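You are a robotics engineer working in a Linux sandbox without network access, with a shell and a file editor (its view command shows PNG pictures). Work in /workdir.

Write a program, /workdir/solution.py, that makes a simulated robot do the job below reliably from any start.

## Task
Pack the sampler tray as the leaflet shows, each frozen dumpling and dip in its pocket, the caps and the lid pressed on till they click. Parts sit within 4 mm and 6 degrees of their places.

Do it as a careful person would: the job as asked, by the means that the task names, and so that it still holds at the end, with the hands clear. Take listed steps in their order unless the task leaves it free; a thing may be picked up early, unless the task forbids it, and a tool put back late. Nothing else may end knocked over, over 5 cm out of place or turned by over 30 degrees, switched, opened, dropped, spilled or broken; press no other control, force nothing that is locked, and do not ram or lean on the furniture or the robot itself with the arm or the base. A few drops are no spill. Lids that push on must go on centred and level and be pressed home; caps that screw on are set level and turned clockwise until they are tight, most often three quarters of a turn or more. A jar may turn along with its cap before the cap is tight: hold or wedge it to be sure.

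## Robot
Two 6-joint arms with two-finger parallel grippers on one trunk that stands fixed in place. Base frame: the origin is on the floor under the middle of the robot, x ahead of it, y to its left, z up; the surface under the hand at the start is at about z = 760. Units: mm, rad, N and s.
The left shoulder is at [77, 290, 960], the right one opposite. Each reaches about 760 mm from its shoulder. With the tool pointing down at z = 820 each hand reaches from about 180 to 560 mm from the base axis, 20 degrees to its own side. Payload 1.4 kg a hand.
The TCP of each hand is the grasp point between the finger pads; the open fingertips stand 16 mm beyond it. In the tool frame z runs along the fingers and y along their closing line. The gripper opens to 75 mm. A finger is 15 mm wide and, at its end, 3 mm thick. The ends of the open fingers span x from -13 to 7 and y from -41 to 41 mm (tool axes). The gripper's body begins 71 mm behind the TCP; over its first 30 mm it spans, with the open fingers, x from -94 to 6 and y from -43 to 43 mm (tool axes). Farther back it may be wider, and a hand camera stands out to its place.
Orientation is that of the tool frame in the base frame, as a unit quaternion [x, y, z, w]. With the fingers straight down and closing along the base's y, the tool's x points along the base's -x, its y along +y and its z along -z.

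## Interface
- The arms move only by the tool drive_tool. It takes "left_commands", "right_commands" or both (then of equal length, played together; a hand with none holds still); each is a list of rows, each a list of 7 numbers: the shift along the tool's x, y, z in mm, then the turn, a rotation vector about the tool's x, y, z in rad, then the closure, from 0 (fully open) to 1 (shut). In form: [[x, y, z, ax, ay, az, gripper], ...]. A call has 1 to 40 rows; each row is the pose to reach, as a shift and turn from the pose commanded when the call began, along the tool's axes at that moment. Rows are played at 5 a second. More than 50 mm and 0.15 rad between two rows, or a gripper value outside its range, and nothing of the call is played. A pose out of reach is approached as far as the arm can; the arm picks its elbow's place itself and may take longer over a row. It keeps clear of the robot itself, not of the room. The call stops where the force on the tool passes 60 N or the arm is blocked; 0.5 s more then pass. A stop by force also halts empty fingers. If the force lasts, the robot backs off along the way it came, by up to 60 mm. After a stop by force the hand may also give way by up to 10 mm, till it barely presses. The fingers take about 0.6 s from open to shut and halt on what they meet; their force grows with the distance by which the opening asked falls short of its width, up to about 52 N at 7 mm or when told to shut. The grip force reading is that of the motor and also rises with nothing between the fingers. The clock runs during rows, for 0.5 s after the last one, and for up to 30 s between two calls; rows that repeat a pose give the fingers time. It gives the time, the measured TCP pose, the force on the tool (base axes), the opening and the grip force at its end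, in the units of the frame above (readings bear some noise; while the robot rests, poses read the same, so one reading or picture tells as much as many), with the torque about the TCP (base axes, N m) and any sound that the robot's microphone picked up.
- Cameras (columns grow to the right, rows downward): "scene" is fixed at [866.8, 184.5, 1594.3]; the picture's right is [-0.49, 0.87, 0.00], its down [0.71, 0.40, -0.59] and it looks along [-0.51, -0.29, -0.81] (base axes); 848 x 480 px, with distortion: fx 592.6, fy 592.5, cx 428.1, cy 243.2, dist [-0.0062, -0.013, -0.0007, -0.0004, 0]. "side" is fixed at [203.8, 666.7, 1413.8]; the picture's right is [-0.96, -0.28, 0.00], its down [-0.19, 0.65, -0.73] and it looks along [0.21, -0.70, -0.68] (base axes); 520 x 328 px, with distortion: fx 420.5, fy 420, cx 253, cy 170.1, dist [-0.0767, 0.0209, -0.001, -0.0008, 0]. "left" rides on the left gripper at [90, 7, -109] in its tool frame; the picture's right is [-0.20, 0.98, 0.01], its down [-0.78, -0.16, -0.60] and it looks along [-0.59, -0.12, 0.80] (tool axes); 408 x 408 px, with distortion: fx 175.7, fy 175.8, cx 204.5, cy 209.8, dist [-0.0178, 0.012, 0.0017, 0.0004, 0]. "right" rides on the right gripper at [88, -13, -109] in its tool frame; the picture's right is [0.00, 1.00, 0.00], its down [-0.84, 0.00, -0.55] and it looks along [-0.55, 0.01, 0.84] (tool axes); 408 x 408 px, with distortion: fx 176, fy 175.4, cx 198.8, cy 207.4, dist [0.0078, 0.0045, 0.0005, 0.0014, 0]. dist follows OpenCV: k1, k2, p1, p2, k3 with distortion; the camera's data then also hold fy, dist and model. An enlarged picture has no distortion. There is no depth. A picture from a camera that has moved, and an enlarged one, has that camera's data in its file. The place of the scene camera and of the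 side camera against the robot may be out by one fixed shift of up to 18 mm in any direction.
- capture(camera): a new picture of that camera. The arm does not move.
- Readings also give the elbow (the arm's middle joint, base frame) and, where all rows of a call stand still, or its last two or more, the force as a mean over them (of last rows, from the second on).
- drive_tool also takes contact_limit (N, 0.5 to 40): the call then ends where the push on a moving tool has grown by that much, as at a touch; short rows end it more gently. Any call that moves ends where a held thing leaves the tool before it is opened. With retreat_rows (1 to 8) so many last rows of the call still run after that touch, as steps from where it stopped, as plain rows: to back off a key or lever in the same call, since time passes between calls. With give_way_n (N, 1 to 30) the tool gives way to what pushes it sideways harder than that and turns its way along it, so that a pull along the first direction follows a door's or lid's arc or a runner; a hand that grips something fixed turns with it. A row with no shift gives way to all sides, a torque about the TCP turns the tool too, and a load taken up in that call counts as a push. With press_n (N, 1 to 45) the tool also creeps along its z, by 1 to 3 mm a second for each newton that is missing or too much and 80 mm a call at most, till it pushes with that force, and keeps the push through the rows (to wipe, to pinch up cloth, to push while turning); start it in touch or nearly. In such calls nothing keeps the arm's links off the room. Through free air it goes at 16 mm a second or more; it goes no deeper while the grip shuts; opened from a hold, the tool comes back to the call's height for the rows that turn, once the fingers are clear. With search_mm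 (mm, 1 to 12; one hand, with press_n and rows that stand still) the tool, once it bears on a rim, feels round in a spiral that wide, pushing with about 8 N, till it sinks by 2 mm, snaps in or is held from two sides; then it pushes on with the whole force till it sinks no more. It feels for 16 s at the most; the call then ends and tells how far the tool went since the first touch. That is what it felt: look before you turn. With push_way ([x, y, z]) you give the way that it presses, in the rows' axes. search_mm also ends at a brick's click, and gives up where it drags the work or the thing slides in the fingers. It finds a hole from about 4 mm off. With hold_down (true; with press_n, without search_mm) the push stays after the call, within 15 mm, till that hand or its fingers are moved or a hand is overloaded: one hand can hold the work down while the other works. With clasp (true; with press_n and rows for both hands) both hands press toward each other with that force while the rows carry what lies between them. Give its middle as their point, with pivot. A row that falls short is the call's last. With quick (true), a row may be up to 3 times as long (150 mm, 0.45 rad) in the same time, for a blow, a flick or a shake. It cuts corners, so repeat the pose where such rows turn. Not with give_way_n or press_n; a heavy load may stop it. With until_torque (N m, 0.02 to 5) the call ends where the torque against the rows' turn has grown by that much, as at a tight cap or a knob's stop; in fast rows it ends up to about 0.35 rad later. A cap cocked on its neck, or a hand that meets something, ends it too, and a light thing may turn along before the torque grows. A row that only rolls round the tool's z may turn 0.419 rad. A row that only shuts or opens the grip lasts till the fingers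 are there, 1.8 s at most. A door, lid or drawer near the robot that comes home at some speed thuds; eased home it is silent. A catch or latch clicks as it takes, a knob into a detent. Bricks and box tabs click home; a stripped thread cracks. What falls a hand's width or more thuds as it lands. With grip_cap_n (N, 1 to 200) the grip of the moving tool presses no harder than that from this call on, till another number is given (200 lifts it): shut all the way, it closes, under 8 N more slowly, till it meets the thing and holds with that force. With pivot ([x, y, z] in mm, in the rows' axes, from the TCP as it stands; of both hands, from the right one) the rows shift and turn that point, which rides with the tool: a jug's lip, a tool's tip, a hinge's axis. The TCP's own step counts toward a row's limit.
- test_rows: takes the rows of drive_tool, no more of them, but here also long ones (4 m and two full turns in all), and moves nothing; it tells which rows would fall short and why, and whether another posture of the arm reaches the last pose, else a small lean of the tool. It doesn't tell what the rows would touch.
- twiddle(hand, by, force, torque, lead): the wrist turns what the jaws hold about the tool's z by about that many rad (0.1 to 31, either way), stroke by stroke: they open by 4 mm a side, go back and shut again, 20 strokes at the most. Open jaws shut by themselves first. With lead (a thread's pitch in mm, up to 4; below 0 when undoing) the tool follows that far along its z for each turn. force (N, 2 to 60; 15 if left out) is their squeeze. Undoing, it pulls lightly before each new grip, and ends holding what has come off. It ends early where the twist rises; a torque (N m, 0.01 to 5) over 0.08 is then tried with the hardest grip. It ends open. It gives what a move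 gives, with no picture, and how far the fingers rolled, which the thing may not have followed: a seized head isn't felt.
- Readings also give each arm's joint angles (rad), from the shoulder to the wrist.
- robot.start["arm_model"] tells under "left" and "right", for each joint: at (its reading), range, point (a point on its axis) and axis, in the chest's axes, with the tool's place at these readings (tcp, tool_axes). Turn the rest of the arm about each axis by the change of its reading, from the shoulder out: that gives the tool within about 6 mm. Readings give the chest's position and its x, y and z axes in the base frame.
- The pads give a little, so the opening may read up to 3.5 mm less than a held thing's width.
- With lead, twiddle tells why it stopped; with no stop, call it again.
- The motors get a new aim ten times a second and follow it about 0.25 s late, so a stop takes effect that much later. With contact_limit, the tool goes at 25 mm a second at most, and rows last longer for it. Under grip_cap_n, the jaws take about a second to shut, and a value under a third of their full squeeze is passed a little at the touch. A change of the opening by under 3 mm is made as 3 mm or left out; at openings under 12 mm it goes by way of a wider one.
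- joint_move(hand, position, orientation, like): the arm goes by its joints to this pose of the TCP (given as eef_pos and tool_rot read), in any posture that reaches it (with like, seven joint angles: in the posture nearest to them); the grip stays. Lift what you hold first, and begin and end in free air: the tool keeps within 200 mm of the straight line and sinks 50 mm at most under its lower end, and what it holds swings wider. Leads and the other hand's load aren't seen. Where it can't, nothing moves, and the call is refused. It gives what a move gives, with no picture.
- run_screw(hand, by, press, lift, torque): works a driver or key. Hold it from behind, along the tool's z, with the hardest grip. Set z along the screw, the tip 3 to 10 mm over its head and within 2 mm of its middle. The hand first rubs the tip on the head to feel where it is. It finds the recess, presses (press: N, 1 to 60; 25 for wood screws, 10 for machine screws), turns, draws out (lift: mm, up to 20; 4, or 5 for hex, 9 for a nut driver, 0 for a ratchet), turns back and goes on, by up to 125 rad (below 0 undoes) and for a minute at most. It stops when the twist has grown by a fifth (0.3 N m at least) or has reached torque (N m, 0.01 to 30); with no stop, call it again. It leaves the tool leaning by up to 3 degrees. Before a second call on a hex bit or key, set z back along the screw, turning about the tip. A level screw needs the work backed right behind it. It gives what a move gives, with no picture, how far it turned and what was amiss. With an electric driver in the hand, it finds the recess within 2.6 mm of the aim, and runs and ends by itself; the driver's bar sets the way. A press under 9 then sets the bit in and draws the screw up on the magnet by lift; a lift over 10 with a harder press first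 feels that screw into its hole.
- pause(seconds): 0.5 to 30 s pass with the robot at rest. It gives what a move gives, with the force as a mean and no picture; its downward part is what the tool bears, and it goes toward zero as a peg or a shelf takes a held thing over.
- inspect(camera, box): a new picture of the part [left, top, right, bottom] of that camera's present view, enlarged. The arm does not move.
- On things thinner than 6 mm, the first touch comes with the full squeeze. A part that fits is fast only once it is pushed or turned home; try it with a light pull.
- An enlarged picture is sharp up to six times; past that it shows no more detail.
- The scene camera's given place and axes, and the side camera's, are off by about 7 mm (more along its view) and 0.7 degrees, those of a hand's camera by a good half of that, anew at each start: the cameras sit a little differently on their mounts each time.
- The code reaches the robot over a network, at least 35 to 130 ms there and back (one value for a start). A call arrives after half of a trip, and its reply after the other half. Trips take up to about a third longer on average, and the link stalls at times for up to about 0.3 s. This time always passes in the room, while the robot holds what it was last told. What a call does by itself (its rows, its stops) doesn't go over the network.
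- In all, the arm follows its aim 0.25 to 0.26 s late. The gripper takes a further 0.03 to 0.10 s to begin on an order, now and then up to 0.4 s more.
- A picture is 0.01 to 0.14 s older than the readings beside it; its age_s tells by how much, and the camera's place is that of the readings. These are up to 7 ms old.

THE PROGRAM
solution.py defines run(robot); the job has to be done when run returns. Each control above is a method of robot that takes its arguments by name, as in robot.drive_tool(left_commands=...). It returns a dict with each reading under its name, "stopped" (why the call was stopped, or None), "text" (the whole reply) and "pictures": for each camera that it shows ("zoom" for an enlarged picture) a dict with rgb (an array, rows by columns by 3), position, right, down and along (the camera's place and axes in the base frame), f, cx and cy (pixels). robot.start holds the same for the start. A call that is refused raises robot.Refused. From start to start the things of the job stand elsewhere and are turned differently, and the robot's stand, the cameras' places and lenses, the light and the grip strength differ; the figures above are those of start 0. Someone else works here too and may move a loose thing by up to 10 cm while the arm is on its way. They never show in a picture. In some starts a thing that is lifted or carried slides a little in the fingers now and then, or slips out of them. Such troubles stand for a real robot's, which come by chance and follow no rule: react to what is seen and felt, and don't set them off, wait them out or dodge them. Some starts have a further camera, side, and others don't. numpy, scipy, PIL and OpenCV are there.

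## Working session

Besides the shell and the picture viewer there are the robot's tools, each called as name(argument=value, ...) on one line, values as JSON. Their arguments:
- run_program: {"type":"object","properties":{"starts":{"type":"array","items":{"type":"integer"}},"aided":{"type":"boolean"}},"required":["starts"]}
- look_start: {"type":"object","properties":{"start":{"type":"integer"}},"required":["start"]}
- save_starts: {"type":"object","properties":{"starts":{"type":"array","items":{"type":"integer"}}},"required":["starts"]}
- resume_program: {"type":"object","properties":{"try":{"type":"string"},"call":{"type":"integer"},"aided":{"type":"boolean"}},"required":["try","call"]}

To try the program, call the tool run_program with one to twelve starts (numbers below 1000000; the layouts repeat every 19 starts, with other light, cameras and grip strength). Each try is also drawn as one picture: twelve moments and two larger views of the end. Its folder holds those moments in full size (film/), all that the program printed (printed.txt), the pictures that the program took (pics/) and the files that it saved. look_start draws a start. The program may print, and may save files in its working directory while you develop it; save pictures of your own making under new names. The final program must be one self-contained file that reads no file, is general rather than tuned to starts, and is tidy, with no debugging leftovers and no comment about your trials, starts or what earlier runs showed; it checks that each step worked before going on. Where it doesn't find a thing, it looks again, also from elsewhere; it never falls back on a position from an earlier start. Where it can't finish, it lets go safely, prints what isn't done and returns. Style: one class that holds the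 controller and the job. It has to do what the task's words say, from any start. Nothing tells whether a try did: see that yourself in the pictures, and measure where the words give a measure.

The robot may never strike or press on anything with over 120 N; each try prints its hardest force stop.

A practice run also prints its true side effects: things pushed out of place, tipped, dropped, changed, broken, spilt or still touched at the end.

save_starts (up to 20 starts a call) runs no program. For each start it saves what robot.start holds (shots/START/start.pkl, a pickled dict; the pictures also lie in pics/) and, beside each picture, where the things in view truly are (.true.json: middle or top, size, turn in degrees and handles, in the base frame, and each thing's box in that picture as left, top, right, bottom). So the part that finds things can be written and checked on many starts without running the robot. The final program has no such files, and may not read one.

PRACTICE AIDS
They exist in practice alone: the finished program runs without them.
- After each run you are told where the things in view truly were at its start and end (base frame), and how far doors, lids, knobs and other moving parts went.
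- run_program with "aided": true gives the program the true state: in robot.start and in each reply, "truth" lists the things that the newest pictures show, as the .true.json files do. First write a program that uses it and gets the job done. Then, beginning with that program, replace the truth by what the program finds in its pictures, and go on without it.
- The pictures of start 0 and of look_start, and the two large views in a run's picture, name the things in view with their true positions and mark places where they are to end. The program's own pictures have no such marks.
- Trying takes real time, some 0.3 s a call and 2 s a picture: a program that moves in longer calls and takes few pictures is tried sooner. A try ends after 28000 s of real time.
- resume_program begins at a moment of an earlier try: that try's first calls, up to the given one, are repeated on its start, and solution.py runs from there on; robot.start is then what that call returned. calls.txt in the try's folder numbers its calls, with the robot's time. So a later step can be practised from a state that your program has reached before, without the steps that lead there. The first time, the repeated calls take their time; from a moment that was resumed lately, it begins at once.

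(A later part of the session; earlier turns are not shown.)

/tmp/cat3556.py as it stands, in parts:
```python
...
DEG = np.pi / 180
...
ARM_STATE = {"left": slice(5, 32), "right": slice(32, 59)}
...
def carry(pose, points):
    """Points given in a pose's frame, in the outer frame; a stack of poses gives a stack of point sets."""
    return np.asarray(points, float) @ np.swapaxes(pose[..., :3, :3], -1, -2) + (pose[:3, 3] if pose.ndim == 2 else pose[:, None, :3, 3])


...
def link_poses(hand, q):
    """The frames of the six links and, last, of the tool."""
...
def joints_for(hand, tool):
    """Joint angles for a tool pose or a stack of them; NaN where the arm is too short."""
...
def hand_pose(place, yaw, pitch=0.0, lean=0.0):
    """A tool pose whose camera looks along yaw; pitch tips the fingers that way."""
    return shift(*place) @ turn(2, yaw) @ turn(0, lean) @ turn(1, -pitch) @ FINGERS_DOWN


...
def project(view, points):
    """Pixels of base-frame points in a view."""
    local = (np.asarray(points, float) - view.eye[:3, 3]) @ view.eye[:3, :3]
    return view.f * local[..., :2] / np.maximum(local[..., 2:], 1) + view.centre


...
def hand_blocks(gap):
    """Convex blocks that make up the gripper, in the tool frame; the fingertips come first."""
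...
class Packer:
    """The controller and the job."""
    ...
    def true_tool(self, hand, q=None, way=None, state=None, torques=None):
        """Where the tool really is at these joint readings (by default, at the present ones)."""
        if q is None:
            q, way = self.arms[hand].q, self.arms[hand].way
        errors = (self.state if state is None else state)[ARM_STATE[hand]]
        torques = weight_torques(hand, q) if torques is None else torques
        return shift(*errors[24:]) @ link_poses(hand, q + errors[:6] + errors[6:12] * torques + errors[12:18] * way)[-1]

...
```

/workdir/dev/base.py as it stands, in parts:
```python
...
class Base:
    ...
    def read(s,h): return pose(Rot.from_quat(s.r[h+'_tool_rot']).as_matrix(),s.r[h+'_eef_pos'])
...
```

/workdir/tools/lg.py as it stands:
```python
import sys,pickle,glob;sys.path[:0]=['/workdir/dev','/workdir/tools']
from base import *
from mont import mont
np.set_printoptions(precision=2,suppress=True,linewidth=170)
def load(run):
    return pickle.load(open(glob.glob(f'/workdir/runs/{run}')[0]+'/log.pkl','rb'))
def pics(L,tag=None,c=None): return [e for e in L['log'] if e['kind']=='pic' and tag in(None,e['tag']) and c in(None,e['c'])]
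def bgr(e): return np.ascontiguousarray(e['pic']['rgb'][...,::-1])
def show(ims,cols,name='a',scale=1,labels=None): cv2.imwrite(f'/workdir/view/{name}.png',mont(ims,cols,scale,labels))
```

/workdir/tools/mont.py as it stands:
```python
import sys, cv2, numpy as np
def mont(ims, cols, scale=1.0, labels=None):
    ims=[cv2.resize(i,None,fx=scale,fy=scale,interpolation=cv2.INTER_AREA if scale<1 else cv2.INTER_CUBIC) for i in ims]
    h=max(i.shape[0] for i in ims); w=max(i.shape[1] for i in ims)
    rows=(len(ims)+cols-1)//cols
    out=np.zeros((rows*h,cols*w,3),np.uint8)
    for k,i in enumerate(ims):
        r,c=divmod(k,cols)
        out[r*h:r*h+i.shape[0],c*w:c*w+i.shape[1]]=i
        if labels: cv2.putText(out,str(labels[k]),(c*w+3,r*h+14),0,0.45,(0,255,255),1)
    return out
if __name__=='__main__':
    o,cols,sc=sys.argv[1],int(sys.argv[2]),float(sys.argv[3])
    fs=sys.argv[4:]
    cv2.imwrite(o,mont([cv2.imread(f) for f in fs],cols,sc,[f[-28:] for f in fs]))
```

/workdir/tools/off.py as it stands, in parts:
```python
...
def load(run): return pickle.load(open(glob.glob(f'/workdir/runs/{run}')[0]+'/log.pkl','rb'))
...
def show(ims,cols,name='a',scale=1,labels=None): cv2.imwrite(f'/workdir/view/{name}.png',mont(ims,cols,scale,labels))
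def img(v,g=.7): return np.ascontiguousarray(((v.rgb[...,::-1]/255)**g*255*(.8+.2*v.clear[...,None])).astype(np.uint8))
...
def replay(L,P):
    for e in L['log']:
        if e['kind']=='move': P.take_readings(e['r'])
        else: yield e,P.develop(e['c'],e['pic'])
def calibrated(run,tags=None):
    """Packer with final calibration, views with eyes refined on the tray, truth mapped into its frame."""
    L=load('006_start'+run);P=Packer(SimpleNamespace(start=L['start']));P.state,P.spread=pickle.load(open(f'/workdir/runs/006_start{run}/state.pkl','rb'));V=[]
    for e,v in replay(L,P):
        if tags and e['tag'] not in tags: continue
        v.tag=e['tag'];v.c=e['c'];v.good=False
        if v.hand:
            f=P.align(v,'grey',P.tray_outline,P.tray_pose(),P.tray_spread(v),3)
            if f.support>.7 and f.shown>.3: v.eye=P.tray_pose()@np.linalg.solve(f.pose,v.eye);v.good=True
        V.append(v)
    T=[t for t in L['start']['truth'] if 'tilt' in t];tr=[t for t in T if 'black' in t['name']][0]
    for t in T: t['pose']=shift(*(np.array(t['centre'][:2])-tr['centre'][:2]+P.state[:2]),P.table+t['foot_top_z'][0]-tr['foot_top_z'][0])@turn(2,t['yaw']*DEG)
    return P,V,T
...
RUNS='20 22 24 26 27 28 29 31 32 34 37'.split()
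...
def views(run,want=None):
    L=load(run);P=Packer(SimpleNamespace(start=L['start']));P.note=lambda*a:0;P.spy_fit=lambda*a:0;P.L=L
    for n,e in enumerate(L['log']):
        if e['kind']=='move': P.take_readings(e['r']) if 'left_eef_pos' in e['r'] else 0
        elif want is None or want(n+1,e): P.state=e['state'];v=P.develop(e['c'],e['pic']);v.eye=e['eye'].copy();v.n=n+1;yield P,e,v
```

```bash
cd /workdir && cat > tools/t_plate.py <<'E'
from off import *
import re
R=pickle.load(open('/workdir/runs/013_start32/probe.pkl','rb'))
for h,y,z,p,yaw,t in R:
    m=re.search(r'\(row (\d+): (.*?); short by ([\d.]+) mm and ([\d.]+)',t)
    if not m: print(h,y,z,p,yaw,t[:80]);continue
    x=420-8*(int(m[1])-1)+float(m[3]);T=hand_pose((x,y,z),-yaw*DEG,p*DEG);q=joints_for(h,T);F=link_poses(h,q)
    print(h,y,z,'pitch',p,'yaw',yaw,'x=%.0f'%x,m[2][-14:],m[4],'wrist',F[4][:3,3].round(),'j4',F[3][:3,3].round(),'back',carry(T,[(-94,0,-71),(-140,0,-135)]).round().tolist(),q.round(2))
E
python tools/t_plate.py; cat runs/013_start32/notes.txt | tail -32 | cut -c1-200; python -c "
import sys;sys.path.insert(0,'tools')
from off import *
show([cv2.imread(f) for f in sorted(glob.glob('runs/013_start32/drop*.png'))],3)"
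```

```text
left 300 785 pitch 0 yaw 0 x=199 e robot's body 0.0 wrist [243. 300. 951.] j4 [ 243.  300. 1025.] back [[293.0, 300.0, 856.0], [339.0, 300.0, 920.0]] [-0.    0.03  2.69  0.42  1.57  0.  ]
left 300 785 pitch 0 yaw 45 x=213 e robot's body 0.0 wrist [244. 269. 951.] j4 [ 244.  269. 1025.] back [[279.0, 234.0, 856.0], [312.0, 201.0, 920.0]] [ 0.17  0.04  2.67  0.43  1.57 -0.62]
left 300 785 pitch 0 yaw 90 x=227 e robot's body 0.0 wrist [227. 256. 951.] j4 [ 227.  256. 1025.] back [[227.0, 206.0, 856.0], [227.0, 160.0, 920.0]] [ 0.26 -0.01  2.73  0.42  1.57 -1.31]
left 300 785 pitch 20 yaw 0 x=291 e robot's body 0.0 wrist [275. 300. 956.] j4 [ 250.  300. 1026.] back [[355.0, 300.0, 884.0], [376.0, 300.0, 960.0]] [-0.    0.05  2.66  0.08  1.57  0.  ]
left 300 785 pitch 20 yaw 45 x=254 e robot's body 0.0 wrist [243. 311. 956.] j4 [ 226.  310. 1028.] back [[299.0, 255.0, 884.0], [314.0, 240.0, 960.0]] [-0.06 -0.05  2.75  0.21  1.31 -0.81]
left 300 785 pitch 20 yaw 90 x=227 e robot's body 0.0 wrist [227. 316. 956.] j4 [ 229.  316. 1030.] back [[227.0, 236.0, 884.0], [227.0, 215.0, 960.0]] [-0.09 -0.04  2.73  0.49  1.22 -1.67]
left 300 785 pitch 40 yaw 0 x=321 e robot's body 0.0 wrist [248. 300. 941.] j4 [200. 300. 997.] back [[347.0, 300.0, 900.0], [341.0, 300.0, 978.0]] [-0.    0.03  2.89 -0.48  1.57  0.  ]
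left 300 785 pitch 40 yaw 45 x=275 e robot's body 0.0 wrist [223. 352. 941.] j4 [ 198.  344. 1010.] back [[294.0, 281.0, 900.0], [289.0, 286.0, 978.0]] [-0.31 -0.03  2.86 -0.05  0.96 -0.98]
left 300 785 pitch 40 yaw 90 x=236  the shoulder) 0.0 wrist [236. 373. 941.] j4 [ 257.  382. 1011.] back [[236.0, 274.0, 900.0], [236.0, 280.0, 978.0]] [-0.39  0.19  2.59  0.67  0.94 -2.07]
left 300 830 pitch 0 yaw 0 x=229 e robot's body 0.0 wrist [273. 300. 996.] j4 [ 273.  300. 1070.] back [[323.0, 300.0, 901.0], [369.0, 300.0, 965.0]] [-0.   -0.03  2.49  0.68  1.57  0.  ]
left 300 830 pitch 0 yaw 45 x=205 e robot's body 0.0 wrist [236. 269. 996.] j4 [ 236.  269. 1070.] back [[271.0, 234.0, 901.0], [304.0, 201.0, 965.0]] [ 0.17 -0.17  2.62  0.69  1.57 -0.61]
left 300 830 pitch 0 yaw 90 x=216 e robot's body 0.0 wrist [216. 256. 996.] j4 [ 216.  256. 1070.] back [[216.0, 206.0, 901.0], [216.0, 160.0, 965.0]] [ 0.27 -0.24  2.67  0.71  1.57 -1.3 ]
left 300 830 pitch 20 yaw 0 x=248 e robot's body 0.0 wrist [ 232.  300. 1001.] j4 [ 207.  300. 1071.] back [[312.0, 300.0, 929.0], [333.0, 300.0, 1005.0]] [-0.   -0.32  2.72  0.39  1.57  0.  ]
left 300 830 pitch 20 yaw 45 x=213 e robot's body 0.0 wrist [ 202.  311. 1001.] j4 [ 185.  310. 1073.] back [[258.0, 255.0, 929.0], [273.0, 240.0, 1005.0]] [-0.08 -0.45  2.77  0.58  1.31 -0.83]
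left 300 830 pitch 20 yaw 90 x=217 e robot's body 0.0 wrist [ 217.  316. 1001.] j4 [ 220.  316. 1075.] back [[217.0, 236.0, 929.0], [217.0, 215.0, 1005.0]] [-0.1  -0.27  2.66  0.78  1.22 -1.68]
left 300 830 pitch 40 yaw 0 x=321 e robot's body 0.0 wrist [248. 300. 986.] j4 [ 200.  300. 1042.] back [[347.0, 300.0, 945.0], [341.0, 300.0, 1023.0]] [-0.   -0.24  2.81 -0.13  1.57  0.  ]
left 300 830 pitch 40 yaw 45 x=274 e robot's body 0.0 wrist [222. 352. 986.] j4 [ 197.  344. 1055.] back [[293.0, 281.0, 945.0], [288.0, 286.0, 1023.0]] [-0.31 -0.28  2.77  0.28  0.96 -0.98]
left 300 830 pitch 40 yaw 90 x=236  the shoulder) 0.0 wrist [236. 373. 986.] j4 [ 257.  382. 1056.] back [[236.0, 274.0, 945.0], [236.0, 280.0, 1023.0]] [-0.39  0.02  2.52  0.91  0.94 -2.07]
left 300 900 pitch 0 yaw 0 x=213 e robot's body 0.0 wrist [ 257.  300. 1066.] j4 [ 257.  300. 1140.] back [[307.0, 300.0, 971.0], [353.0, 300.0, 1035.0]] [-0.   -0.24  2.36  1.03  1.57  0.  ]
left 300 900 pitch 0 yaw 45 x=164 e robot's body 0.0 wrist [ 195.  269. 1066.] j4 [ 195.  269. 1140.] back [[230.0, 234.0, 971.0], [263.0, 201.0, 1035.0]] [ 0.23 -0.51  2.52  1.13  1.57 -0.56]
left 300 900 pitch 0 yaw 90 x=191 e robot's body 0.0 wrist [ 191.  256. 1066.] j4 [ 191.  256. 1140.] back [[191.0, 206.0, 971.0], [191.0, 160.0, 1035.0]] [ 0.32 -0.51  2.52  1.13  1.57 -1.25]
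left 300 900 pitch 20 yaw 0 x=260 e robot's body 0.0 wrist [ 244.  300. 1071.] j4 [ 219.  300. 1141.] back [[324.0, 300.0, 999.0], [345.0, 300.0, 1075.0]] [-0.   -0.41  2.47  0.74  1.57  0.  ]
left 300 900 pitch 20 yaw 45 x=186 e robot's body 0.0 wrist [ 175.  311. 1071.] j4 [ 158.  309. 1143.] back [[231.0, 255.0, 999.0], [246.0, 240.0, 1075.0]] [-0.1  -0.71  2.59  1.04  1.3  -0.85]
left 300 900 pitch 20 yaw 90 x=192 e robot's body 0.0 wrist [ 192.  316. 1071.] j4 [ 195.  316. 1145.] back [[192.0, 236.0, 999.0], [192.0, 215.0, 1075.0]] [-0.12 -0.53  2.51  1.2   1.22 -1.7 ]
left 300 900 pitch 40 yaw 0 x=283 e robot's body 0.0 wrist [ 210.  300. 1056.] j4 [ 162.  300. 1112.] back [[309.0, 300.0, 1015.0], [303.0, 300.0, 1093.0]] [-0.   -0.67  2.7   0.42  1.57  0.  ]
left 300 900 pitch 40 yaw 45 x=195 e robot's body 0.0 wrist [ 143.  352. 1056.] j4 [ 131.  344. 1128.] back [[214.0, 281.0, 1015.0], [209.0, 286.0, 1093.0]] [-0.56 -0.79  2.67  1.07  0.89 -1.28]
left 300 900 pitch 40 yaw 90 x=236  the shoulder) 0.0 wrist [ 236.  373. 1056.] j4 [ 257.  382. 1126.] back [[236.0, 274.0, 1015.0], [236.0, 280.0, 1093.0]] [-0.39 -0.15  2.35  1.26  0.94 -2.07]
left 0 785 pitch 0 yaw 0 x=171 e robot's body 0.0 wrist [215.  -0. 951.] j4 [ 215.   -0. 1025.] back [[265.0, 0.0, 856.0], [311.0, 0.0, 920.0]] [1.09 0.5  2.02 0.61 1.57 1.09]
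left 0 785 pitch 0 yaw 90 x=227 e robot's body 0.0 wrist [227. -44. 951.] j4 [ 227.  -44. 1025.] back [[227.0, -94.0, 856.0], [227.0, -140.0, 920.0]] [ 1.12  0.64  1.79  0.71  1.57 -0.45]
left 0 785 pitch 20 yaw 0 x=290 e robot's body 0.0 wrist [274.   0. 956.] j4 [ 266.   12. 1029.] back [[354.0, 0.0, 884.0], [375.0, 0.0, 960.0]] [0.95 0.54 1.94 0.45 1.85 0.92]
left 0 785 pitch 20 yaw 90 x=227 e robot's body 0.0 wrist [227.  16. 956.] j4 [ 216.   35. 1027.] back [[227.0, -64.0, 884.0], [227.0, -85.0, 960.0]] [ 1.04  0.41  2.16  0.26  1.4  -0.5 ]
left 0 785 pitch 40 yaw 0 x=321 e robot's body 0.0 wrist [248.  -0. 941.] j4 [ 232.   26. 1008.] back [[347.0, 0.0, 900.0], [341.0, 0.0, 978.0]] [1.01 0.51 2.11 0.11 2.15 0.89]
left 0 785 pitch 40 yaw 90 x=227 e robot's body 0.0 wrist [227.  73. 941.] j4 [ 202.  107. 1002.] back [[227.0, -26.0, 900.0], [227.0, -20.0, 978.0]] [ 0.94  0.31  2.48 -0.24  1.18 -0.51]
right -500 785 0 0 every row is in reach
right -500 785 0 90 every row is in reach
right -500 785 20 0 every row is in reach
right -500 785 pitch 20 yaw 90 x=185 e robot's body 0.0 wrist [ 185. -484.  956.] j4 [ 173. -467. 1027.] back [[185.0, -564.0, 884.0], [185.0, -585.0, 960.0]] [-0.98  0.09  2.61  0.15  1.76  0.57]
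right -500 785 40 0 every row is in reach
right -500 785 pitch 40 yaw 90 x=186 e robot's body 0.0 wrist [ 186. -427.  941.] j4 [ 159. -400. 1004.] back [[186.0, -526.0, 900.0], [186.0, -520.0, 978.0]] [-0.79 -0.01  2.88 -0.26  2.04  0.65]
450 #317 MOVE left [380. 364. 770.] yaw -0 lean 0 pitch 6 cost 0.1 RELAY [400. 300. 811.]
454 #319     confirm_greendumpling sup 0.98 shown 1.00 sur 1.0 [-0.2  1.5 -0.3 -0.   0.1 -0.1] fit-true [-4.7  3.1 -0.4] yaw -0 tilt 0
455 #320     settle 0 [-0.3 -1.   0.   0.2  0.2 -0. ]
455 #321     confirm_greendumpling sup 1.00 shown 1.00 sur 1.4 [ 0.4 -0.  -0.4 -0.   0.2  0.2] fit-true [-4.5  2.7 -0.7] yaw -0 tilt 0
457 #322     settle 0 [-0.1 -0.2  0.   0.   0.1 -0. ]
457 #323     confirm_greendumpling sup 0.97 shown 1.00 sur 1.4 [ 0.5 -0.2 -0.4  0.   0.2  0. ] fit-true [-4.5  2.2 -1.1] yaw -0 tilt 0
460 #324 gripped 25.3 26.342507105210586 [ 1.66  0.87  1.47  0.   -0.   -0.  ]
461 #326     held_greendumpling sup 1.00 shown 0.62 sur 1.4 [-0.7 -0.9 -0.3  0.   1.1  0. ] fit-true [-4.   2.4 -1.8] yaw -0 tilt 0
469 #328 TEXT None ['left hand out of reach, approached as far as the arm can: row 17 (row 17: joint 4 at its end (1 is at the shoulder); short by 2.0 mm and 0.087 rad)'] []
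474 #332 DROPPED green dumpling 85 fit-true [-59.7 -10.6  12. ] yaw -12 tilt 128
474 #332 MOVE left [340. 281. 770.] yaw -0 lean 3 pitch 18 cost 0.5 RELAY [462. -50. 823.]
477 #334     confirm_whitedumpling sup 0.77 shown 1.00 sur 1.0 [ 0.1 -1.4 -0.3 -0.   0.1  2.6] fit-true [-3.6  0.5 -0.4] yaw 3 tilt 0
486 #342     settle 7 [  1.8   3.1   3.2 -10.7  -5.9   4.5]
486 #343     confirm_whitedumpling sup 0.62 shown 1.00 sur 0.6 [-2.5  1.6  0.1  0.  -0.   5.1] fit-true [-9.6 -2.9 -0.3] yaw 12 tilt 0
494 #351     settle 7 [ -1.3   8.1   3.  -10.4  -7.3   4.1]
494 #352     confirm_whitedumpling sup 0.67 shown 0.85 sur 0.8 [-2.1  0.7 -0.2  0.   0.1 -3.8] fit-true [-18.7 -26.   -0.4] yaw 13 tilt 0
496 #353 MOVE left [333. -84. 770.] yaw -0 lean 0 pitch 18 cost 0.4 RELAY [503.   6. 823.]
501 #355     confirm_whitecap sup 0.00 shown 0.00 sur 0.0 [-0.  0.  0.  0. -0.  0.] fit-true [0.4 1.3 3.9] yaw -0 tilt 0
503 #356 MOVE left [332.  30. 770.] yaw -0 lean 0 pitch 6 cost 0.0 RELAY [340.  60. 821.]
504 #357 TEXT None ['left hand out of reach, approached as far as the arm can: row 2 (row 2: joint 4 at its end (1 is at the shoulder); short by 9.0 mm and 0.087 rad)'] []
504 #358     confirm_yellowpot sup 0.00 shown 0.92 sur 0.4 [-0.1 -0.5 -0.1  0.  -0.   0. ] fit-true [18.5 53.1  3.8] yaw 0 tilt 0
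505 #359 TEXT None ['left hand out of reach, approached as far as the arm can: row 1 (row 1: joint 4 at its end (1 is at the shoulder); short by 12.0 mm and 0.122 rad)'] []
505 #359 MOVE right [345. 103. 766.] yaw -0 lean 0 pitch 12 cost 0.2 RELAY [ 498. -115.  820.]
506 #360 TEXT None ['left hand out of reach, approached as far as the arm can: row 1 (row 1: joint 4 at its end (1 is at the shoulder); short by 11.0 mm and 0.017 rad)'] []
515 #363     confirm_redpot sup 0.00 shown 1.00 sur 0.1 [-0.8  0.9 -0.   0.   0.  -0. ] fit-true [36.6 92.3 -0. ] yaw 0 tilt 0
515 #363 MOVE right [ 332. -153.  770.] yaw -0 lean 0 pitch 6 cost 0.0 RELAY [340. -60. 821.]
518 #365     confirm_whitecap sup 0.98 shown 1.00 sur 2.0 [ 0.1 -1.5 -0.5 -0.   0.4  0. ] fit-true [-1.8  1.6  3.4] yaw -0 tilt 0
519 #366     settle 0 [ 0.9  1.   1.1  0.1  0.2 -0.4]
519 #367     confirm_whitecap sup 0.95 shown 1.00 sur 1.7 [-0.2  0.3 -0.4  0.   0.3  0. ] fit-true [-2.1  1.9  3. ] yaw -0 tilt 0
521 #369     settle 1 [-0.6  0.6  0.3 -0.  -0.3 -0.2]
521 #370     confirm_whitecap sup 0.95 shown 1.00 sur 0.9 [ 0.4 -0.2 -0.3  0.   0.   0. ] fit-true [-1.7  1.8  2.7] yaw -0 tilt 0
526 #371 gripped 0.0 36.29412090051236 [-1.9   0.05 -1.1  -0.    0.01 -0.  ]
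```

View /workdir/view/a.png

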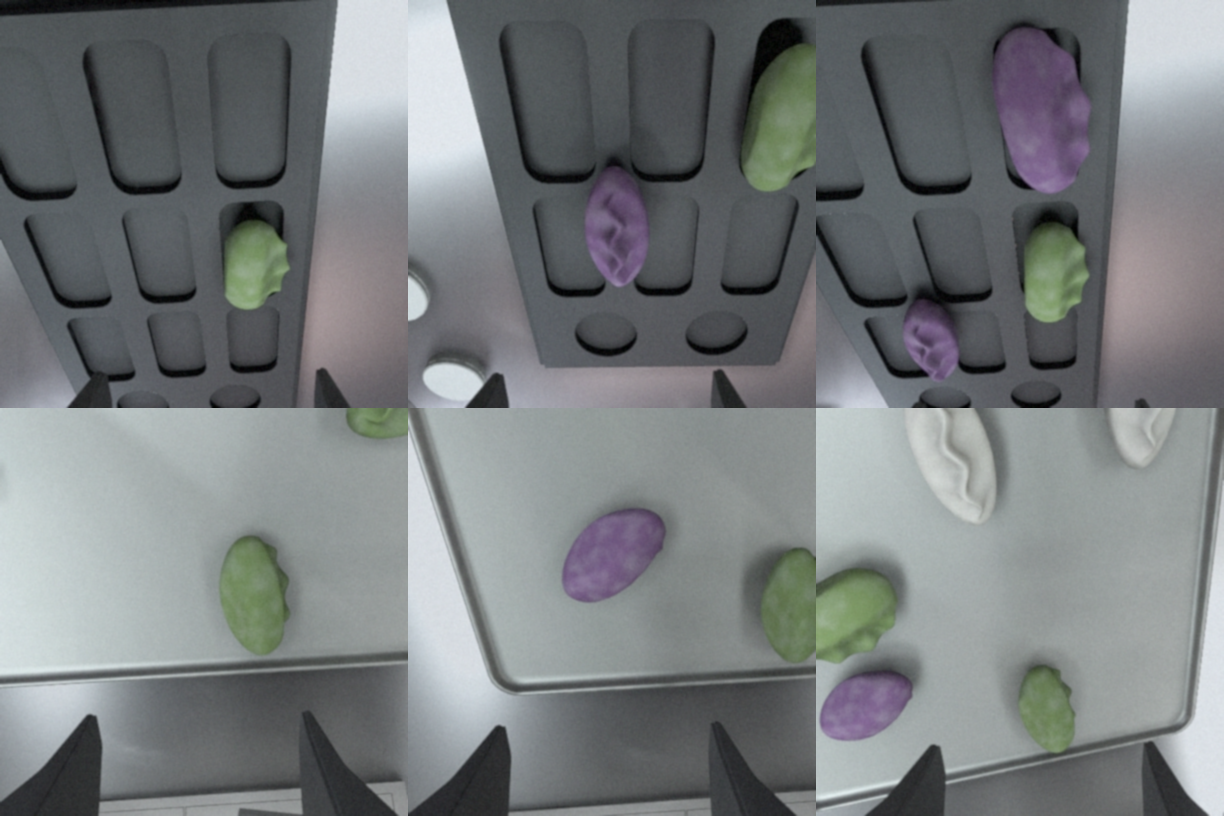

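```bash
cd /workdir && cat tools/tips.py | head -40; cat > tools/t_tip.py <<'E'
from off import *
ims=[]
for r in RUNS[:6]:
    L=load('006_start'+r);P=Packer(SimpleNamespace(start=L['start']));P.state,P.spread=pickle.load(open(f'/workdir/runs/006_start{r}/state.pkl','rb'))
    for e,v in replay(L,P):
        if e['tag']!='tips': continue
        h=v.hand;print(r,h,P.arms[h].gap,v.f,P.state[ARM_STATE[h]][18:21],np.sqrt(np.diag(P.spread))[ARM_STATE[h]][18:21])
        im=img(v);T=P.true_tool(h)
        for b in hand_blocks(P.arms[h].gap)[:2]:
            for p in project(v,carry(T,b)): cv2.circle(im,tuple(np.int32(p*16)),24,(0,0,255),-1,cv2.LINE_AA,4)
        ims.append(im)
show(ims[:12],4,'b')
E
python tools/t_tip.py
```

```text
from lg import *
ims=[]
for run in ['006_start20','006_start29','006_start31','006_start37']:
    L=load(run);cal=pickle.load(open(f'/workdir/runs/{run}/cal.pkl','rb'))
    for h in SIDE:
        x=cal['X'][:30] if h=='left' else cal['X'][30:60];M=cal['M'][h];m=M@pose(rv(x[:3]),M[:3,:3].T@x[3:6])
        for e in [pics(L,'leaf',h)[0],pics(L,'tips',h)[-1]][:]:
            if h=='right' and e['tag']=='tips': continue
            im=cv2.resize(((bgr(e)/255)**.6*255).astype(np.uint8),None,fx=1.25,fy=1.25);g=e['r'][h+'_finger_gap']/2
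            parts=[]
            for s in(1,-1):
                parts.append([(a,s*(g+b),16) for a in(-5,5) for b in(0,3)]+[(a,s*(g+b),-20) for a in(-15,6) for b in(0,8)])
                parts.append([(a,s*(g+b),-71) for a in(-45,6) for b in(0,22)]+[(a,s*(g+b),-20) for a in(-15,6) for b in(0,8)])
            parts.append([(a,b,c) for a in(-94,6) for b in(-43,43) for c in(-71,-101)])
            for P in parts:
                uv=project(e['pic'],np.array(P),m)*1.25
                cv2.polylines(im,[cv2.convexHull(uv.astype(np.int32))],True,(0,0,255),1)
            ims.append(im)
show(ims[:9],3)
20 left 75.0 398.3 [0.93 5.95 1.88] [0.92 0.84 0.78]
20 left 75.0 398.3 [0.93 5.95 1.88] [0.92 0.84 0.78]
20 left 30.2 579.9 [0.93 5.95 1.88] [0.92 0.84 0.78]
20 left 30.2 579.9 [0.93 5.95 1.88] [0.92 0.84 0.78]
20 right 75.0 421.2 [2.24 2.54 4.91] [0.84 0.68 0.66]
20 right 75.0 421.2 [2.24 2.54 4.91] [0.84 0.68 0.66]
20 right 29.8 615.1 [2.24 2.54 4.91] [0.84 0.68 0.66]
20 right 29.8 615.1 [2.24 2.54 4.91] [0.84 0.68 0.66]
22 left 74.9 366.2 [ 0.04 -1.07 -4.8 ] [0.92 0.72 0.65]
22 left 74.9 366.2 [ 0.04 -1.07 -4.8 ] [0.92 0.72 0.65]
22 left 30.4 530.8 [ 0.04 -1.07 -4.8 ] [0.92 0.72 0.65]
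22 left 30.4 530.8 [ 0.04 -1.07 -4.8 ] [0.92 0.72 0.65]
22 right 74.9 437.6 [ 0.22  1.76 -3.07] [0.9  0.76 0.73]
22 right 74.9 437.6 [ 0.22  1.76 -3.07] [0.9  0.76 0.73]
22 right 30.4 639.0 [ 0.22  1.76 -3.07] [0.9  0.76 0.73]
22 right 30.4 639.0 [ 0.22  1.76 -3.07] [0.9  0.76 0.73]
24 left 75.2 385.8 [ 7.16 -0.98 -0.38] [0.89 0.76 0.82]
24 left 75.2 385.8 [ 7.16 -0.98 -0.38] [0.89 0.76 0.82]
24 left 29.6 562.9 [ 7.16 -0.98 -0.38] [0.89 0.76 0.82]
24 left 29.6 562.9 [ 7.16 -0.98 -0.38] [0.89 0.76 0.82]
24 right 75.2 383.1 [ 4.03  0.62 -0.4 ] [0.91 0.86 0.97]
24 right 75.2 383.1 [ 4.03  0.62 -0.4 ] [0.91 0.86 0.97]
24 right 30.0 559.2 [ 4.03  0.62 -0.4 ] [0.91 0.86 0.97]
24 right 30.0 559.2 [ 4.03  0.62 -0.4 ] [0.91 0.86 0.97]
26 left 74.9 411.7 [ 2.8  -2.87 -2.91] [0.96 0.74 0.75]
26 left 74.9 411.7 [ 2.8  -2.87 -2.91] [0.96 0.74 0.75]
26 left 30.1 605.0 [ 2.8  -2.87 -2.91] [0.96 0.74 0.75]
26 left 30.1 605.0 [ 2.8  -2.87 -2.91] [0.96 0.74 0.75]
26 right 74.9 440.3 [-0.55  1.67 -1.08] [0.94 0.85 0.7 ]
26 right 74.9 440.3 [-0.55  1.67 -1.08] [0.94 0.85 0.7 ]
26 right 30.4 640.3 [-0.55  1.67 -1.08] [0.94 0.85 0.7 ]
26 right 30.4 640.3 [-0.55  1.67 -1.08] [0.94 0.85 0.7 ]
27 left 74.9 405.5 [-0.34 -0.6  -8.05] [0.94 1.   0.73]
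27 left 74.9 405.5 [-0.34 -0.6  -8.05] [0.94 1.   0.73]
27 left 30.4 589.5 [-0.34 -0.6  -8.05] [0.94 1.   0.73]
27 left 30.4 589.5 [-0.34 -0.6  -8.05] [0.94 1.   0.73]
27 right 74.9 363.9 [-0.11  2.69  0.05] [0.93 0.69 0.82]
27 right 74.9 363.9 [-0.11  2.69  0.05] [0.93 0.69 0.82]
27 right 30.0 536.2 [-0.11  2.69  0.05] [0.93 0.69 0.82]
27 right 30.0 536.2 [-0.11  2.69  0.05] [0.93 0.69 0.82]
28 left 75.0 364.9 [-0.54 -0.93 -3.32] [0.9  0.89 0.82]
28 left 75.0 364.9 [-0.54 -0.93 -3.32] [0.9  0.89 0.82]
28 left 29.9 528.6 [-0.54 -0.93 -3.32] [0.9  0.89 0.82]
28 left 29.9 528.6 [-0.54 -0.93 -3.32] [0.9  0.89 0.82]
28 right 75.0 436.5 [-3.29  1.96  7.57] [0.85 0.73 0.76]
28 right 75.0 436.5 [-3.29  1.96  7.57] [0.85 0.73 0.76]
28 right 30.6 638.7 [-3.29  1.96  7.57] [0.85 0.73 0.76]
28 right 30.6 638.7 [-3.29  1.96  7.57] [0.85 0.73 0.76]
```

View /workdir/view/b.png

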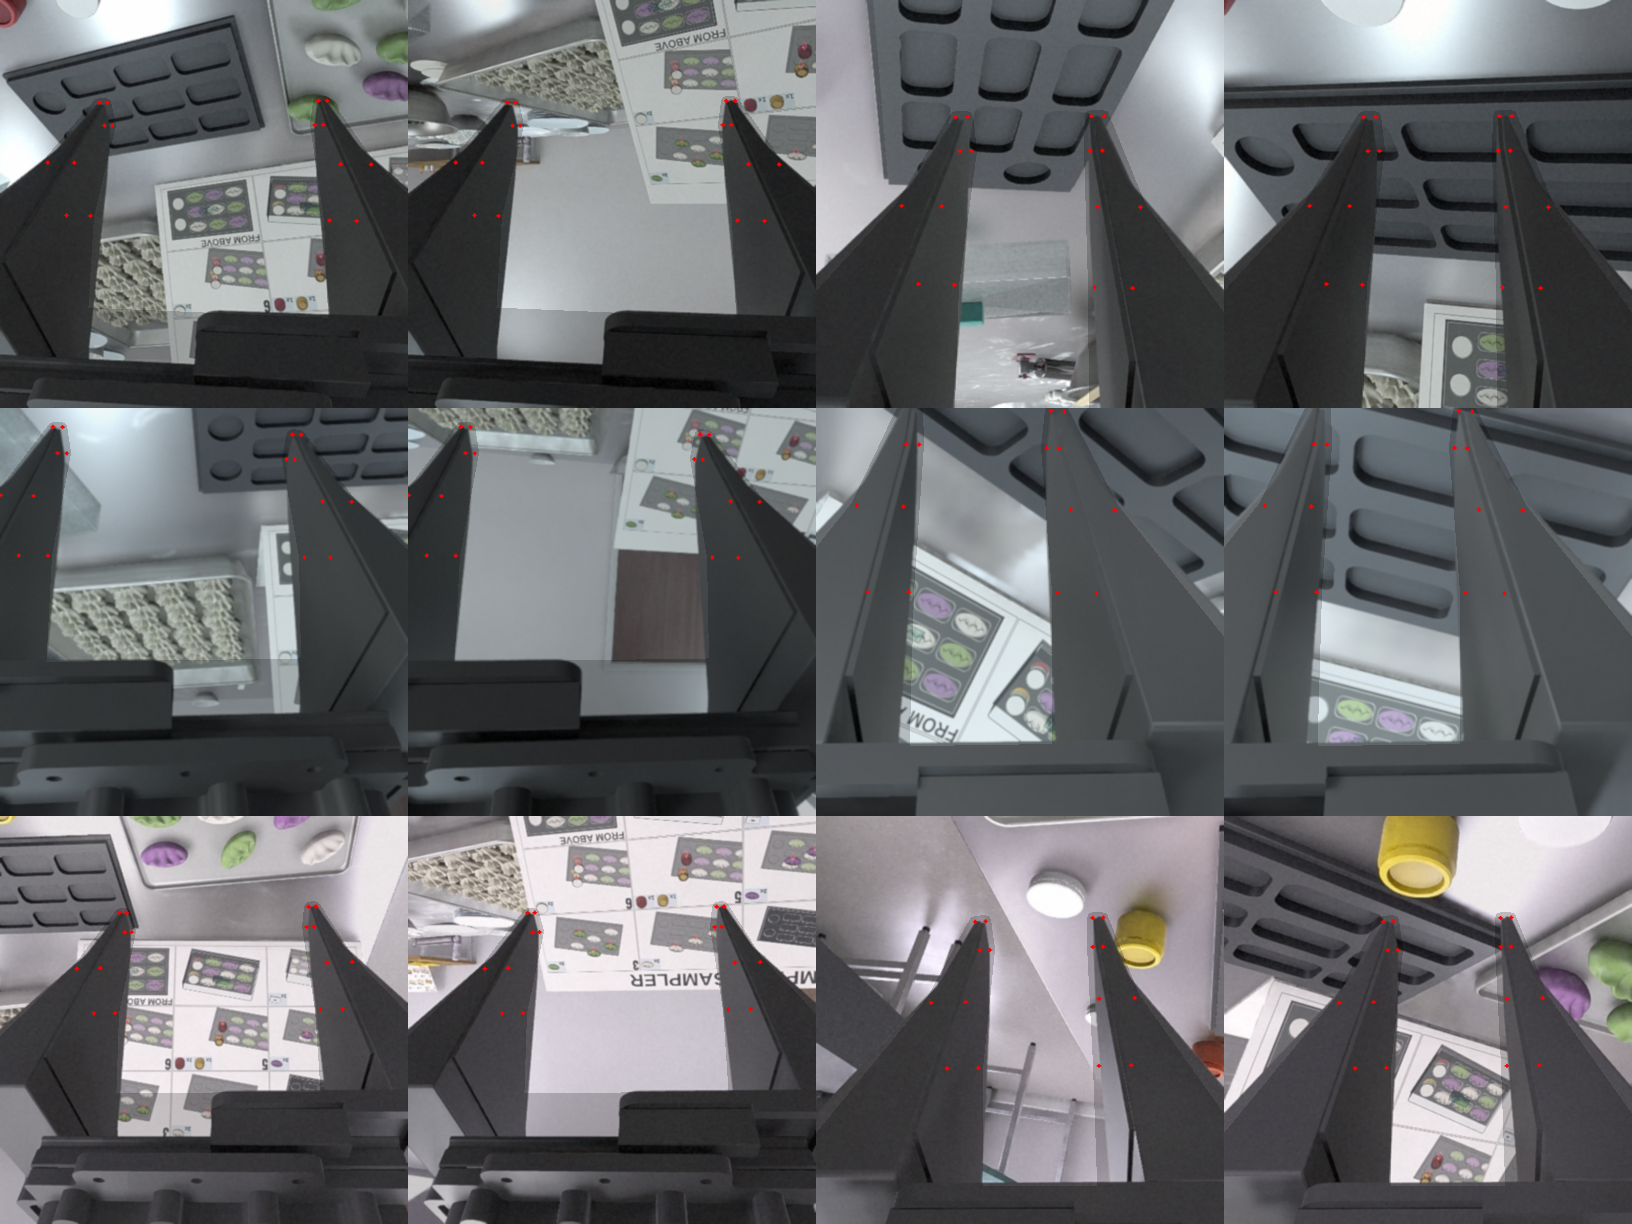

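```bash
cd /workdir && grep -a -E "gripped|lost|TEXT" runs/012_start37/notes.txt | head -30 | cut -c1-170; ls runs/013_start32/v037* runs/013_start32/v036*; cat > tools/t_tip2.py <<'E'
from off import *
import re
ims=[]
for run in['012_start37']:
    N=[int(m) for m in re.findall(r'#(\d+) gripped',open(f'/workdir/runs/{run}/notes.txt').read())][:9]
    for P,e,v in views(run,lambda n,e:n+1 in N):
        h=v.hand;print(v.n,h,P.arms[h].gap,P.state[ARM_STATE[h]][18:21])
        im=img(v);T=P.true_tool(h)
        for b in hand_blocks(P.arms[h].gap)[:2]:
            for p in project(v,carry(T,b)): cv2.circle(im,tuple(np.int32(p*16)),24,(0,0,255),-1,cv2.LINE_AA,4)
        ims.append(im)
ims+=[cv2.imread(glob.glob('/workdir/runs/013_start32/v0%d*'%n)[0]) for n in(365,367,370)]
show(ims[:12],4,'b')
E
python tools/t_tip2.py
```

```text
413 #277 gripped 24.8 25.761313737912946 [-2.11  1.23  0.55  0.01  0.    0.02]
452 #307 gripped 24.9 25.75103816589644 [ 1.65  0.32  0.63  0.01 -0.   -0.05]
485 #335 gripped 24.8 25.773432013289153 [ 0.56 -0.16 -0.86  0.01  0.01  0.01]
523 #365 gripped 23.6 25.77339138970638 [-1.19  0.87  0.09  0.01 -0.   -0.03]
525 #366 TEXT stopped in row 3 (left hand): the held thing left the tool; the commanded pose is now the measured one ['stopped in row 3 (left hand): the held thing left t
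525 #366 lost 9.8
544 #383 gripped 24.8 25.77339138970638 [ 1.1  -2.16  0.49 -0.   -0.01  0.  ]
576 #407 gripped 24.8 25.777294597634224 [-0.94 -0.27  1.08 -0.    0.   -0.01]
605 #427 gripped 24.8 25.778253507299315 [-0.78 -0.51  1.21  0.   -0.   -0.  ]
654 #465 gripped 24.8 25.776222021006973 [-0.91 -3.99  2.76 -0.01  0.03  0.01]
734 #542 gripped 24.9 25.781404299075614 [ 0.88  0.56 -0.17 -0.01  0.02  0.03]
765 #564 gripped 24.8 25.787138897364308 [ 0.09  0.17  1.1   0.01 -0.   -0.01]
795 #586 gripped 31.0 31.704011423967387 [ 0.35 -1.29  0.43 -0.   -0.02 -0.  ]
816 #605 TEXT None ["right hand out of reach, approached as far as the arm can: row 8 (row 8: the arm would meet the robot's body; short by 17.0 mm and 0.0 rad)"] []
821 #610 TEXT None ["right hand out of reach, approached as far as the arm can: row 1 (row 1: the arm would meet the robot's body; short by 5.0 mm and 0.017 rad)"] []
836 #623 TEXT None ["right hand out of reach, approached as far as the arm can: row 5 (row 5: the arm would meet the robot's body; short by 10.0 mm and 0.0 rad)"] []
845 #631 TEXT None ["right hand out of reach, approached as far as the arm can: row 5 (row 5: the arm would meet the robot's body; short by 12.0 mm and 0.017 rad)"] []
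1040 #809 TEXT None ["right hand out of reach, approached as far as the arm can: row 7 (row 7: the arm would meet the robot's body; short by 27.0 mm and 0.017 rad)"] []
1052 #820 TEXT None ["right hand out of reach, approached as far as the arm can: row 1 (row 1: the arm would meet the robot's body; short by 4.0 mm and 0.017 rad)"] []
1057 #825 TEXT None ["right hand out of reach, approached as far as the arm can: row 1 (row 1: the arm would meet the robot's body; short by 3.0 mm and 0.017 rad)"] []
1116 #884 TEXT None ["right hand out of reach, approached as far as the arm can: row 1 (row 1: the arm would meet the robot's body; short by 6.0 mm and 0.035 rad)"] []
1160 #926 TEXT None ["right hand out of reach, approached as far as the arm can: row 1 (row 1: the arm would meet the robot's body; short by 4.0 mm and 0.017 rad)"] []
runs/013_start32/v0363_confirm_redpot.jpg
runs/013_start32/v0365_confirm_whitecap.jpg
runs/013_start32/v0367_confirm_whitecap.jpg
runs/013_start32/v0370_confirm_whitecap.jpg
276 right 46.0 [-1.46 -3.83  1.52]
306 left 46.0 [ 2.49 -1.12 -0.24]
334 left 34.9 [ 2.7  -0.56 -0.19]
364 left 46.8 [ 2.71 -0.77  0.06]
382 left 45.0 [ 2.71 -0.77  0.06]
406 left 45.8 [ 2.78 -0.8   0.26]
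426 left 45.8 [ 2.79 -0.87  0.32]
464 right 45.8 [-1.65 -3.73  1.55]
541 right 45.9 [-1.64 -3.82  1.55]
```

View /workdir/view/b.png

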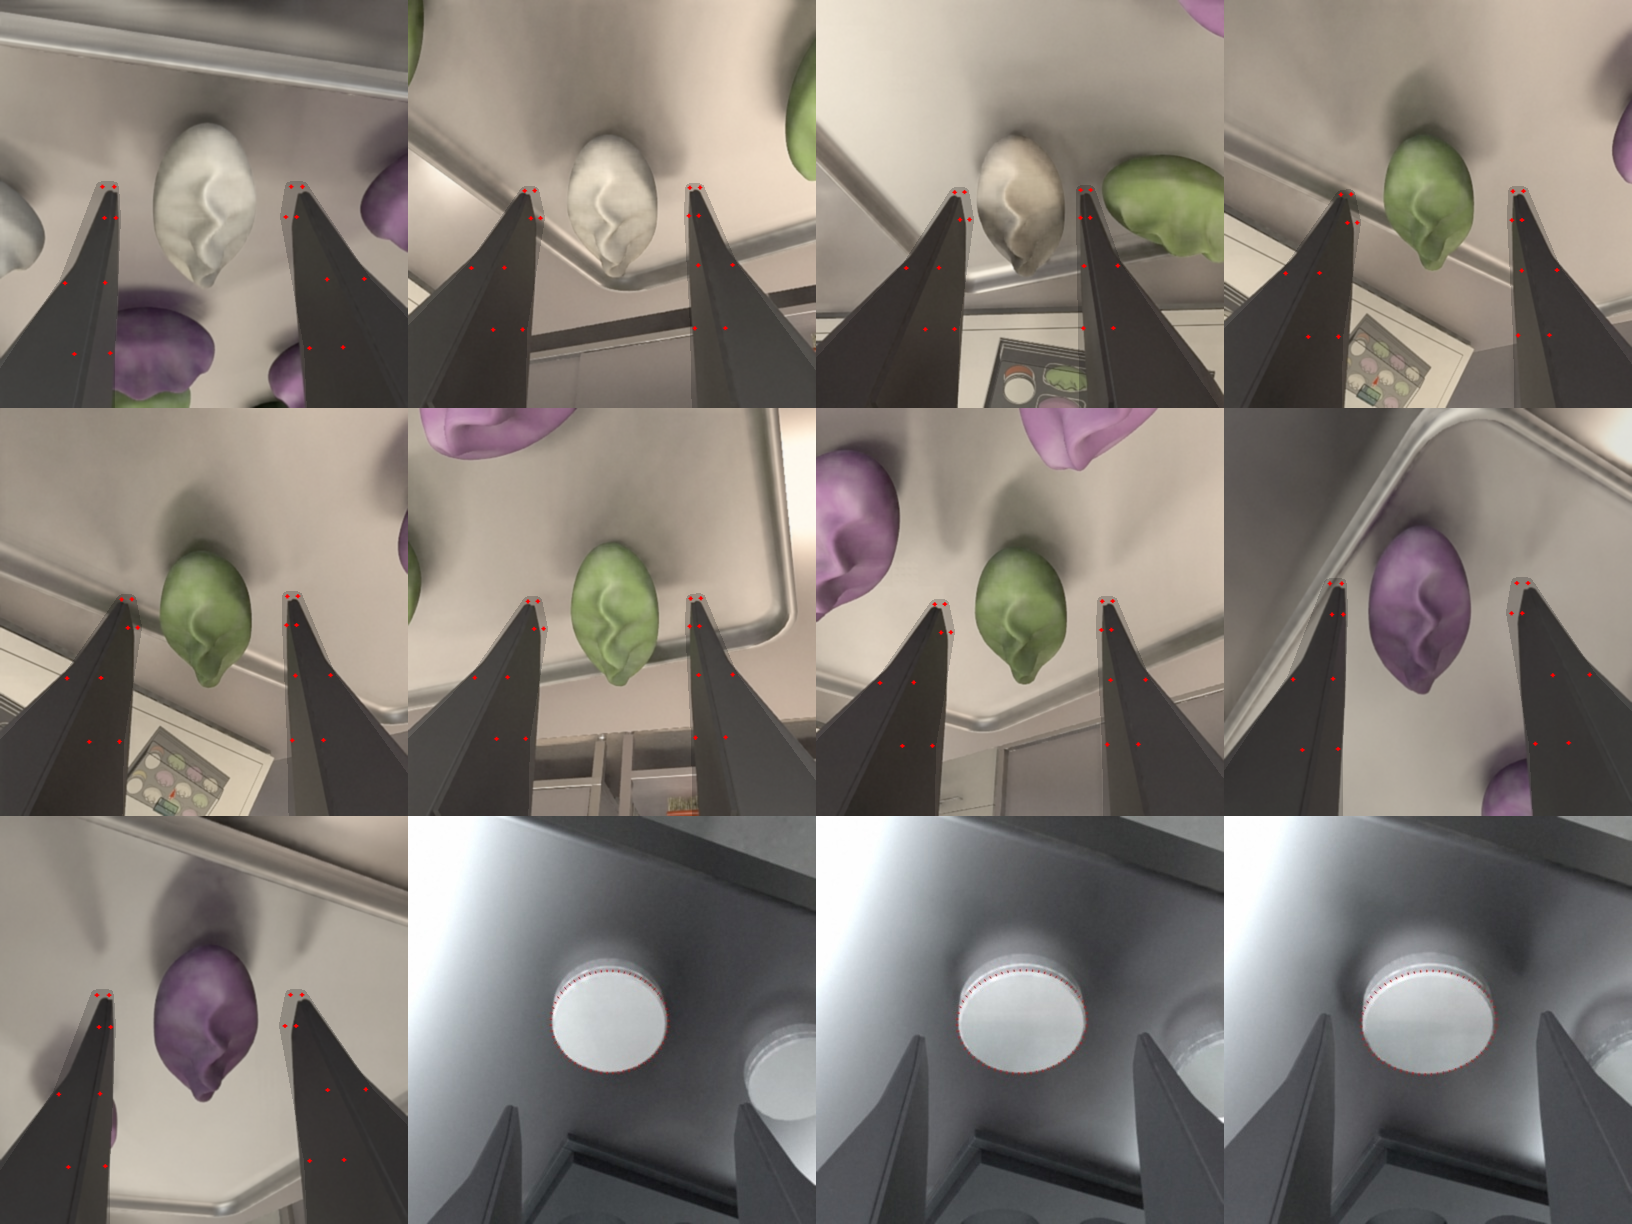

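```bash
cd /workdir && grep -a -B9 -A12 "#365 gripped" runs/012_start37/notes.txt | cut -c1-170;  grep -a -B7 "#383 gripped" runs/012_start37/notes.txt | cut -c1-170; grep -a -B7 "#335 gripped" runs/012_start37/notes.txt | cut -c1-170
```

```text
509 #354     locate_greendumpling sup 1.00 shown 1.00 sur 0.6 [ 0.6  1.6 -2.9 -0.1 -0.  -0.1] fit-true [-4.2  5.1 -2.9] yaw -1 tilt 0
512 #356     locate_greendumpling sup 1.00 shown 1.00 sur 0.5 [ 1.1 -2.9 -1.4  0.4  0.1  0.1] fit-true [-1.1  1.8 -1.4] yaw -0 tilt 0
512 #356 locate green dumpling [449.52 167.47  -0.65]
512 #356 MOVE left [521.  86. 769.] yaw -0 lean 0 pitch 24 cost 1.1 to slot
515 #358     confirm_greendumpling sup 0.87 shown 1.00 sur 1.1 [-4.2  1.4 -0.3  0.   0.1 -0.9] fit-true [-3.5  0.4 -0.2] yaw -0 tilt 0
518 #360     settle 1 [-0.2  1.2  0.8  0.1 -0.  -0.2]
518 #361     confirm_greendumpling sup 0.82 shown 1.00 sur 1.0 [-0.4  0.  -0.3 -0.   0.1  0.2] fit-true [-3.8  0.2 -0.5] yaw -0 tilt 0
520 #363     settle 1 [-0.6  0.5 -0.5  0.1  0.1 -0.1]
520 #364     confirm_greendumpling sup 0.72 shown 1.00 sur 0.9 [-1.4 -0.2 -0.2 -0.   0.1 -1.9] fit-true [-4.7 -0.9 -0.8] yaw -2 tilt 0
523 #365 gripped 23.6 25.77339138970638 [-1.19  0.87  0.09  0.01 -0.   -0.03]
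525 #366 TEXT stopped in row 3 (left hand): the held thing left the tool; the commanded pose is now the measured one ['stopped in row 3 (left hand): the held thing left t
525 #366 lost 9.8
526 #367 STEP 3 green dumpling
528 #369     survey_greendumpling sup 0.90 shown 1.00 sur 0.7 [-1.5  0.6  1.5  0.  -0.1  4.9] fit-true [-2.3  3.8  1.5] yaw -0 tilt 0
530 #371     locate_greendumpling sup 1.00 shown 1.00 sur 0.6 [ 0.7  1.8 -2.6 -0.3 -0.1  0.2] fit-true [-2.7  5.7 -2.6] yaw 0 tilt 0
533 #373     locate_greendumpling sup 0.97 shown 1.00 sur 0.8 [-0.2 -1.3 -2.2  0.5  0.4  0.5] fit-true [-1.7  2.6 -2.2] yaw 0 tilt 0
533 #373 locate green dumpling [522.15  89.09  -0.7 ]
533 #373     survey_greendumpling sup 1.00 shown 1.00 sur 0.6 [ 1.4 -3.4  0.9  0.   0.1 -2.9] fit-true [-1.3  2.3  0.9] yaw 0 tilt 0
533 #373 MOVE left [522.  89. 765.] yaw -0 lean 0 pitch 24 cost 1.1 to slot
536 #375     confirm_greendumpling sup 0.95 shown 1.00 sur 1.2 [-0.1 -1.   0.3  0.  -0.2 -0.2] fit-true [-0.7  3.1 -3.7] yaw 0 tilt 0
537 #376     settle 0 [-1.5 -0.5 -1.6  0.  -0.2 -0.1]
537 #377     confirm_greendumpling sup 0.87 shown 1.00 sur 1.1 [-1.3 -1.4  0.3  0.  -0.1  0.7] fit-true [-1.   1.2 -3.4] yaw 1 tilt 0
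533 #373     survey_greendumpling sup 1.00 shown 1.00 sur 0.6 [ 1.4 -3.4  0.9  0.   0.1 -2.9] fit-true [-1.3  2.3  0.9] yaw 0 tilt 0
533 #373 MOVE left [522.  89. 765.] yaw -0 lean 0 pitch 24 cost 1.1 to slot
536 #375     confirm_greendumpling sup 0.95 shown 1.00 sur 1.2 [-0.1 -1.   0.3  0.  -0.2 -0.2] fit-true [-0.7  3.1 -3.7] yaw 0 tilt 0
537 #376     settle 0 [-1.5 -0.5 -1.6  0.  -0.2 -0.1]
537 #377     confirm_greendumpling sup 0.87 shown 1.00 sur 1.1 [-1.3 -1.4  0.3  0.  -0.1  0.7] fit-true [-1.   1.2 -3.4] yaw 1 tilt 0
542 #381     settle 3 [0.5 0.7 0.3 0.1 0.1 0. ]
542 #382     confirm_greendumpling sup 0.87 shown 1.00 sur 0.6 [-0.1 -0.1  0.2  0.  -0.   0.1] fit-true [-1.   1.  -3.2] yaw 1 tilt 0
544 #383 gripped 24.8 25.77339138970638 [ 1.1  -2.16  0.49 -0.   -0.01  0.  ]
473 #325 STEP 2 white dumpling
473 #325 MOVE left [502.  42. 769.] yaw -0 lean 0 pitch 12 cost 0.4 to slot
477 #327     confirm_whitedumpling sup 0.85 shown 1.00 sur 1.5 [-5.6  0.3 -0.4 -0.   0.2  0.2] fit-true [-2.8  2.9 -0.7] yaw 0 tilt 0
478 #328     settle 0 [ 1.3  1.1  0.8  0.   0.3 -0.1]
478 #329     confirm_whitedumpling sup 0.85 shown 1.00 sur 1.1 [ 0.9 -0.2 -0.3 -0.   0.1 -1.6] fit-true [-2.1  2.4 -1. ] yaw -1 tilt 0
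483 #333     settle 3 [-0.1  0.2  0.4  0.3 -0.5  0. ]
483 #334     confirm_whitedumpling sup 0.82 shown 1.00 sur 1.3 [-0.2 -0.  -0.4  0.   0.2  0.7] fit-true [-2.3  2.4 -1.4] yaw -1 tilt 0
485 #335 gripped 24.8 25.773432013289153 [ 0.56 -0.16 -0.86  0.01  0.01  0.01]
```

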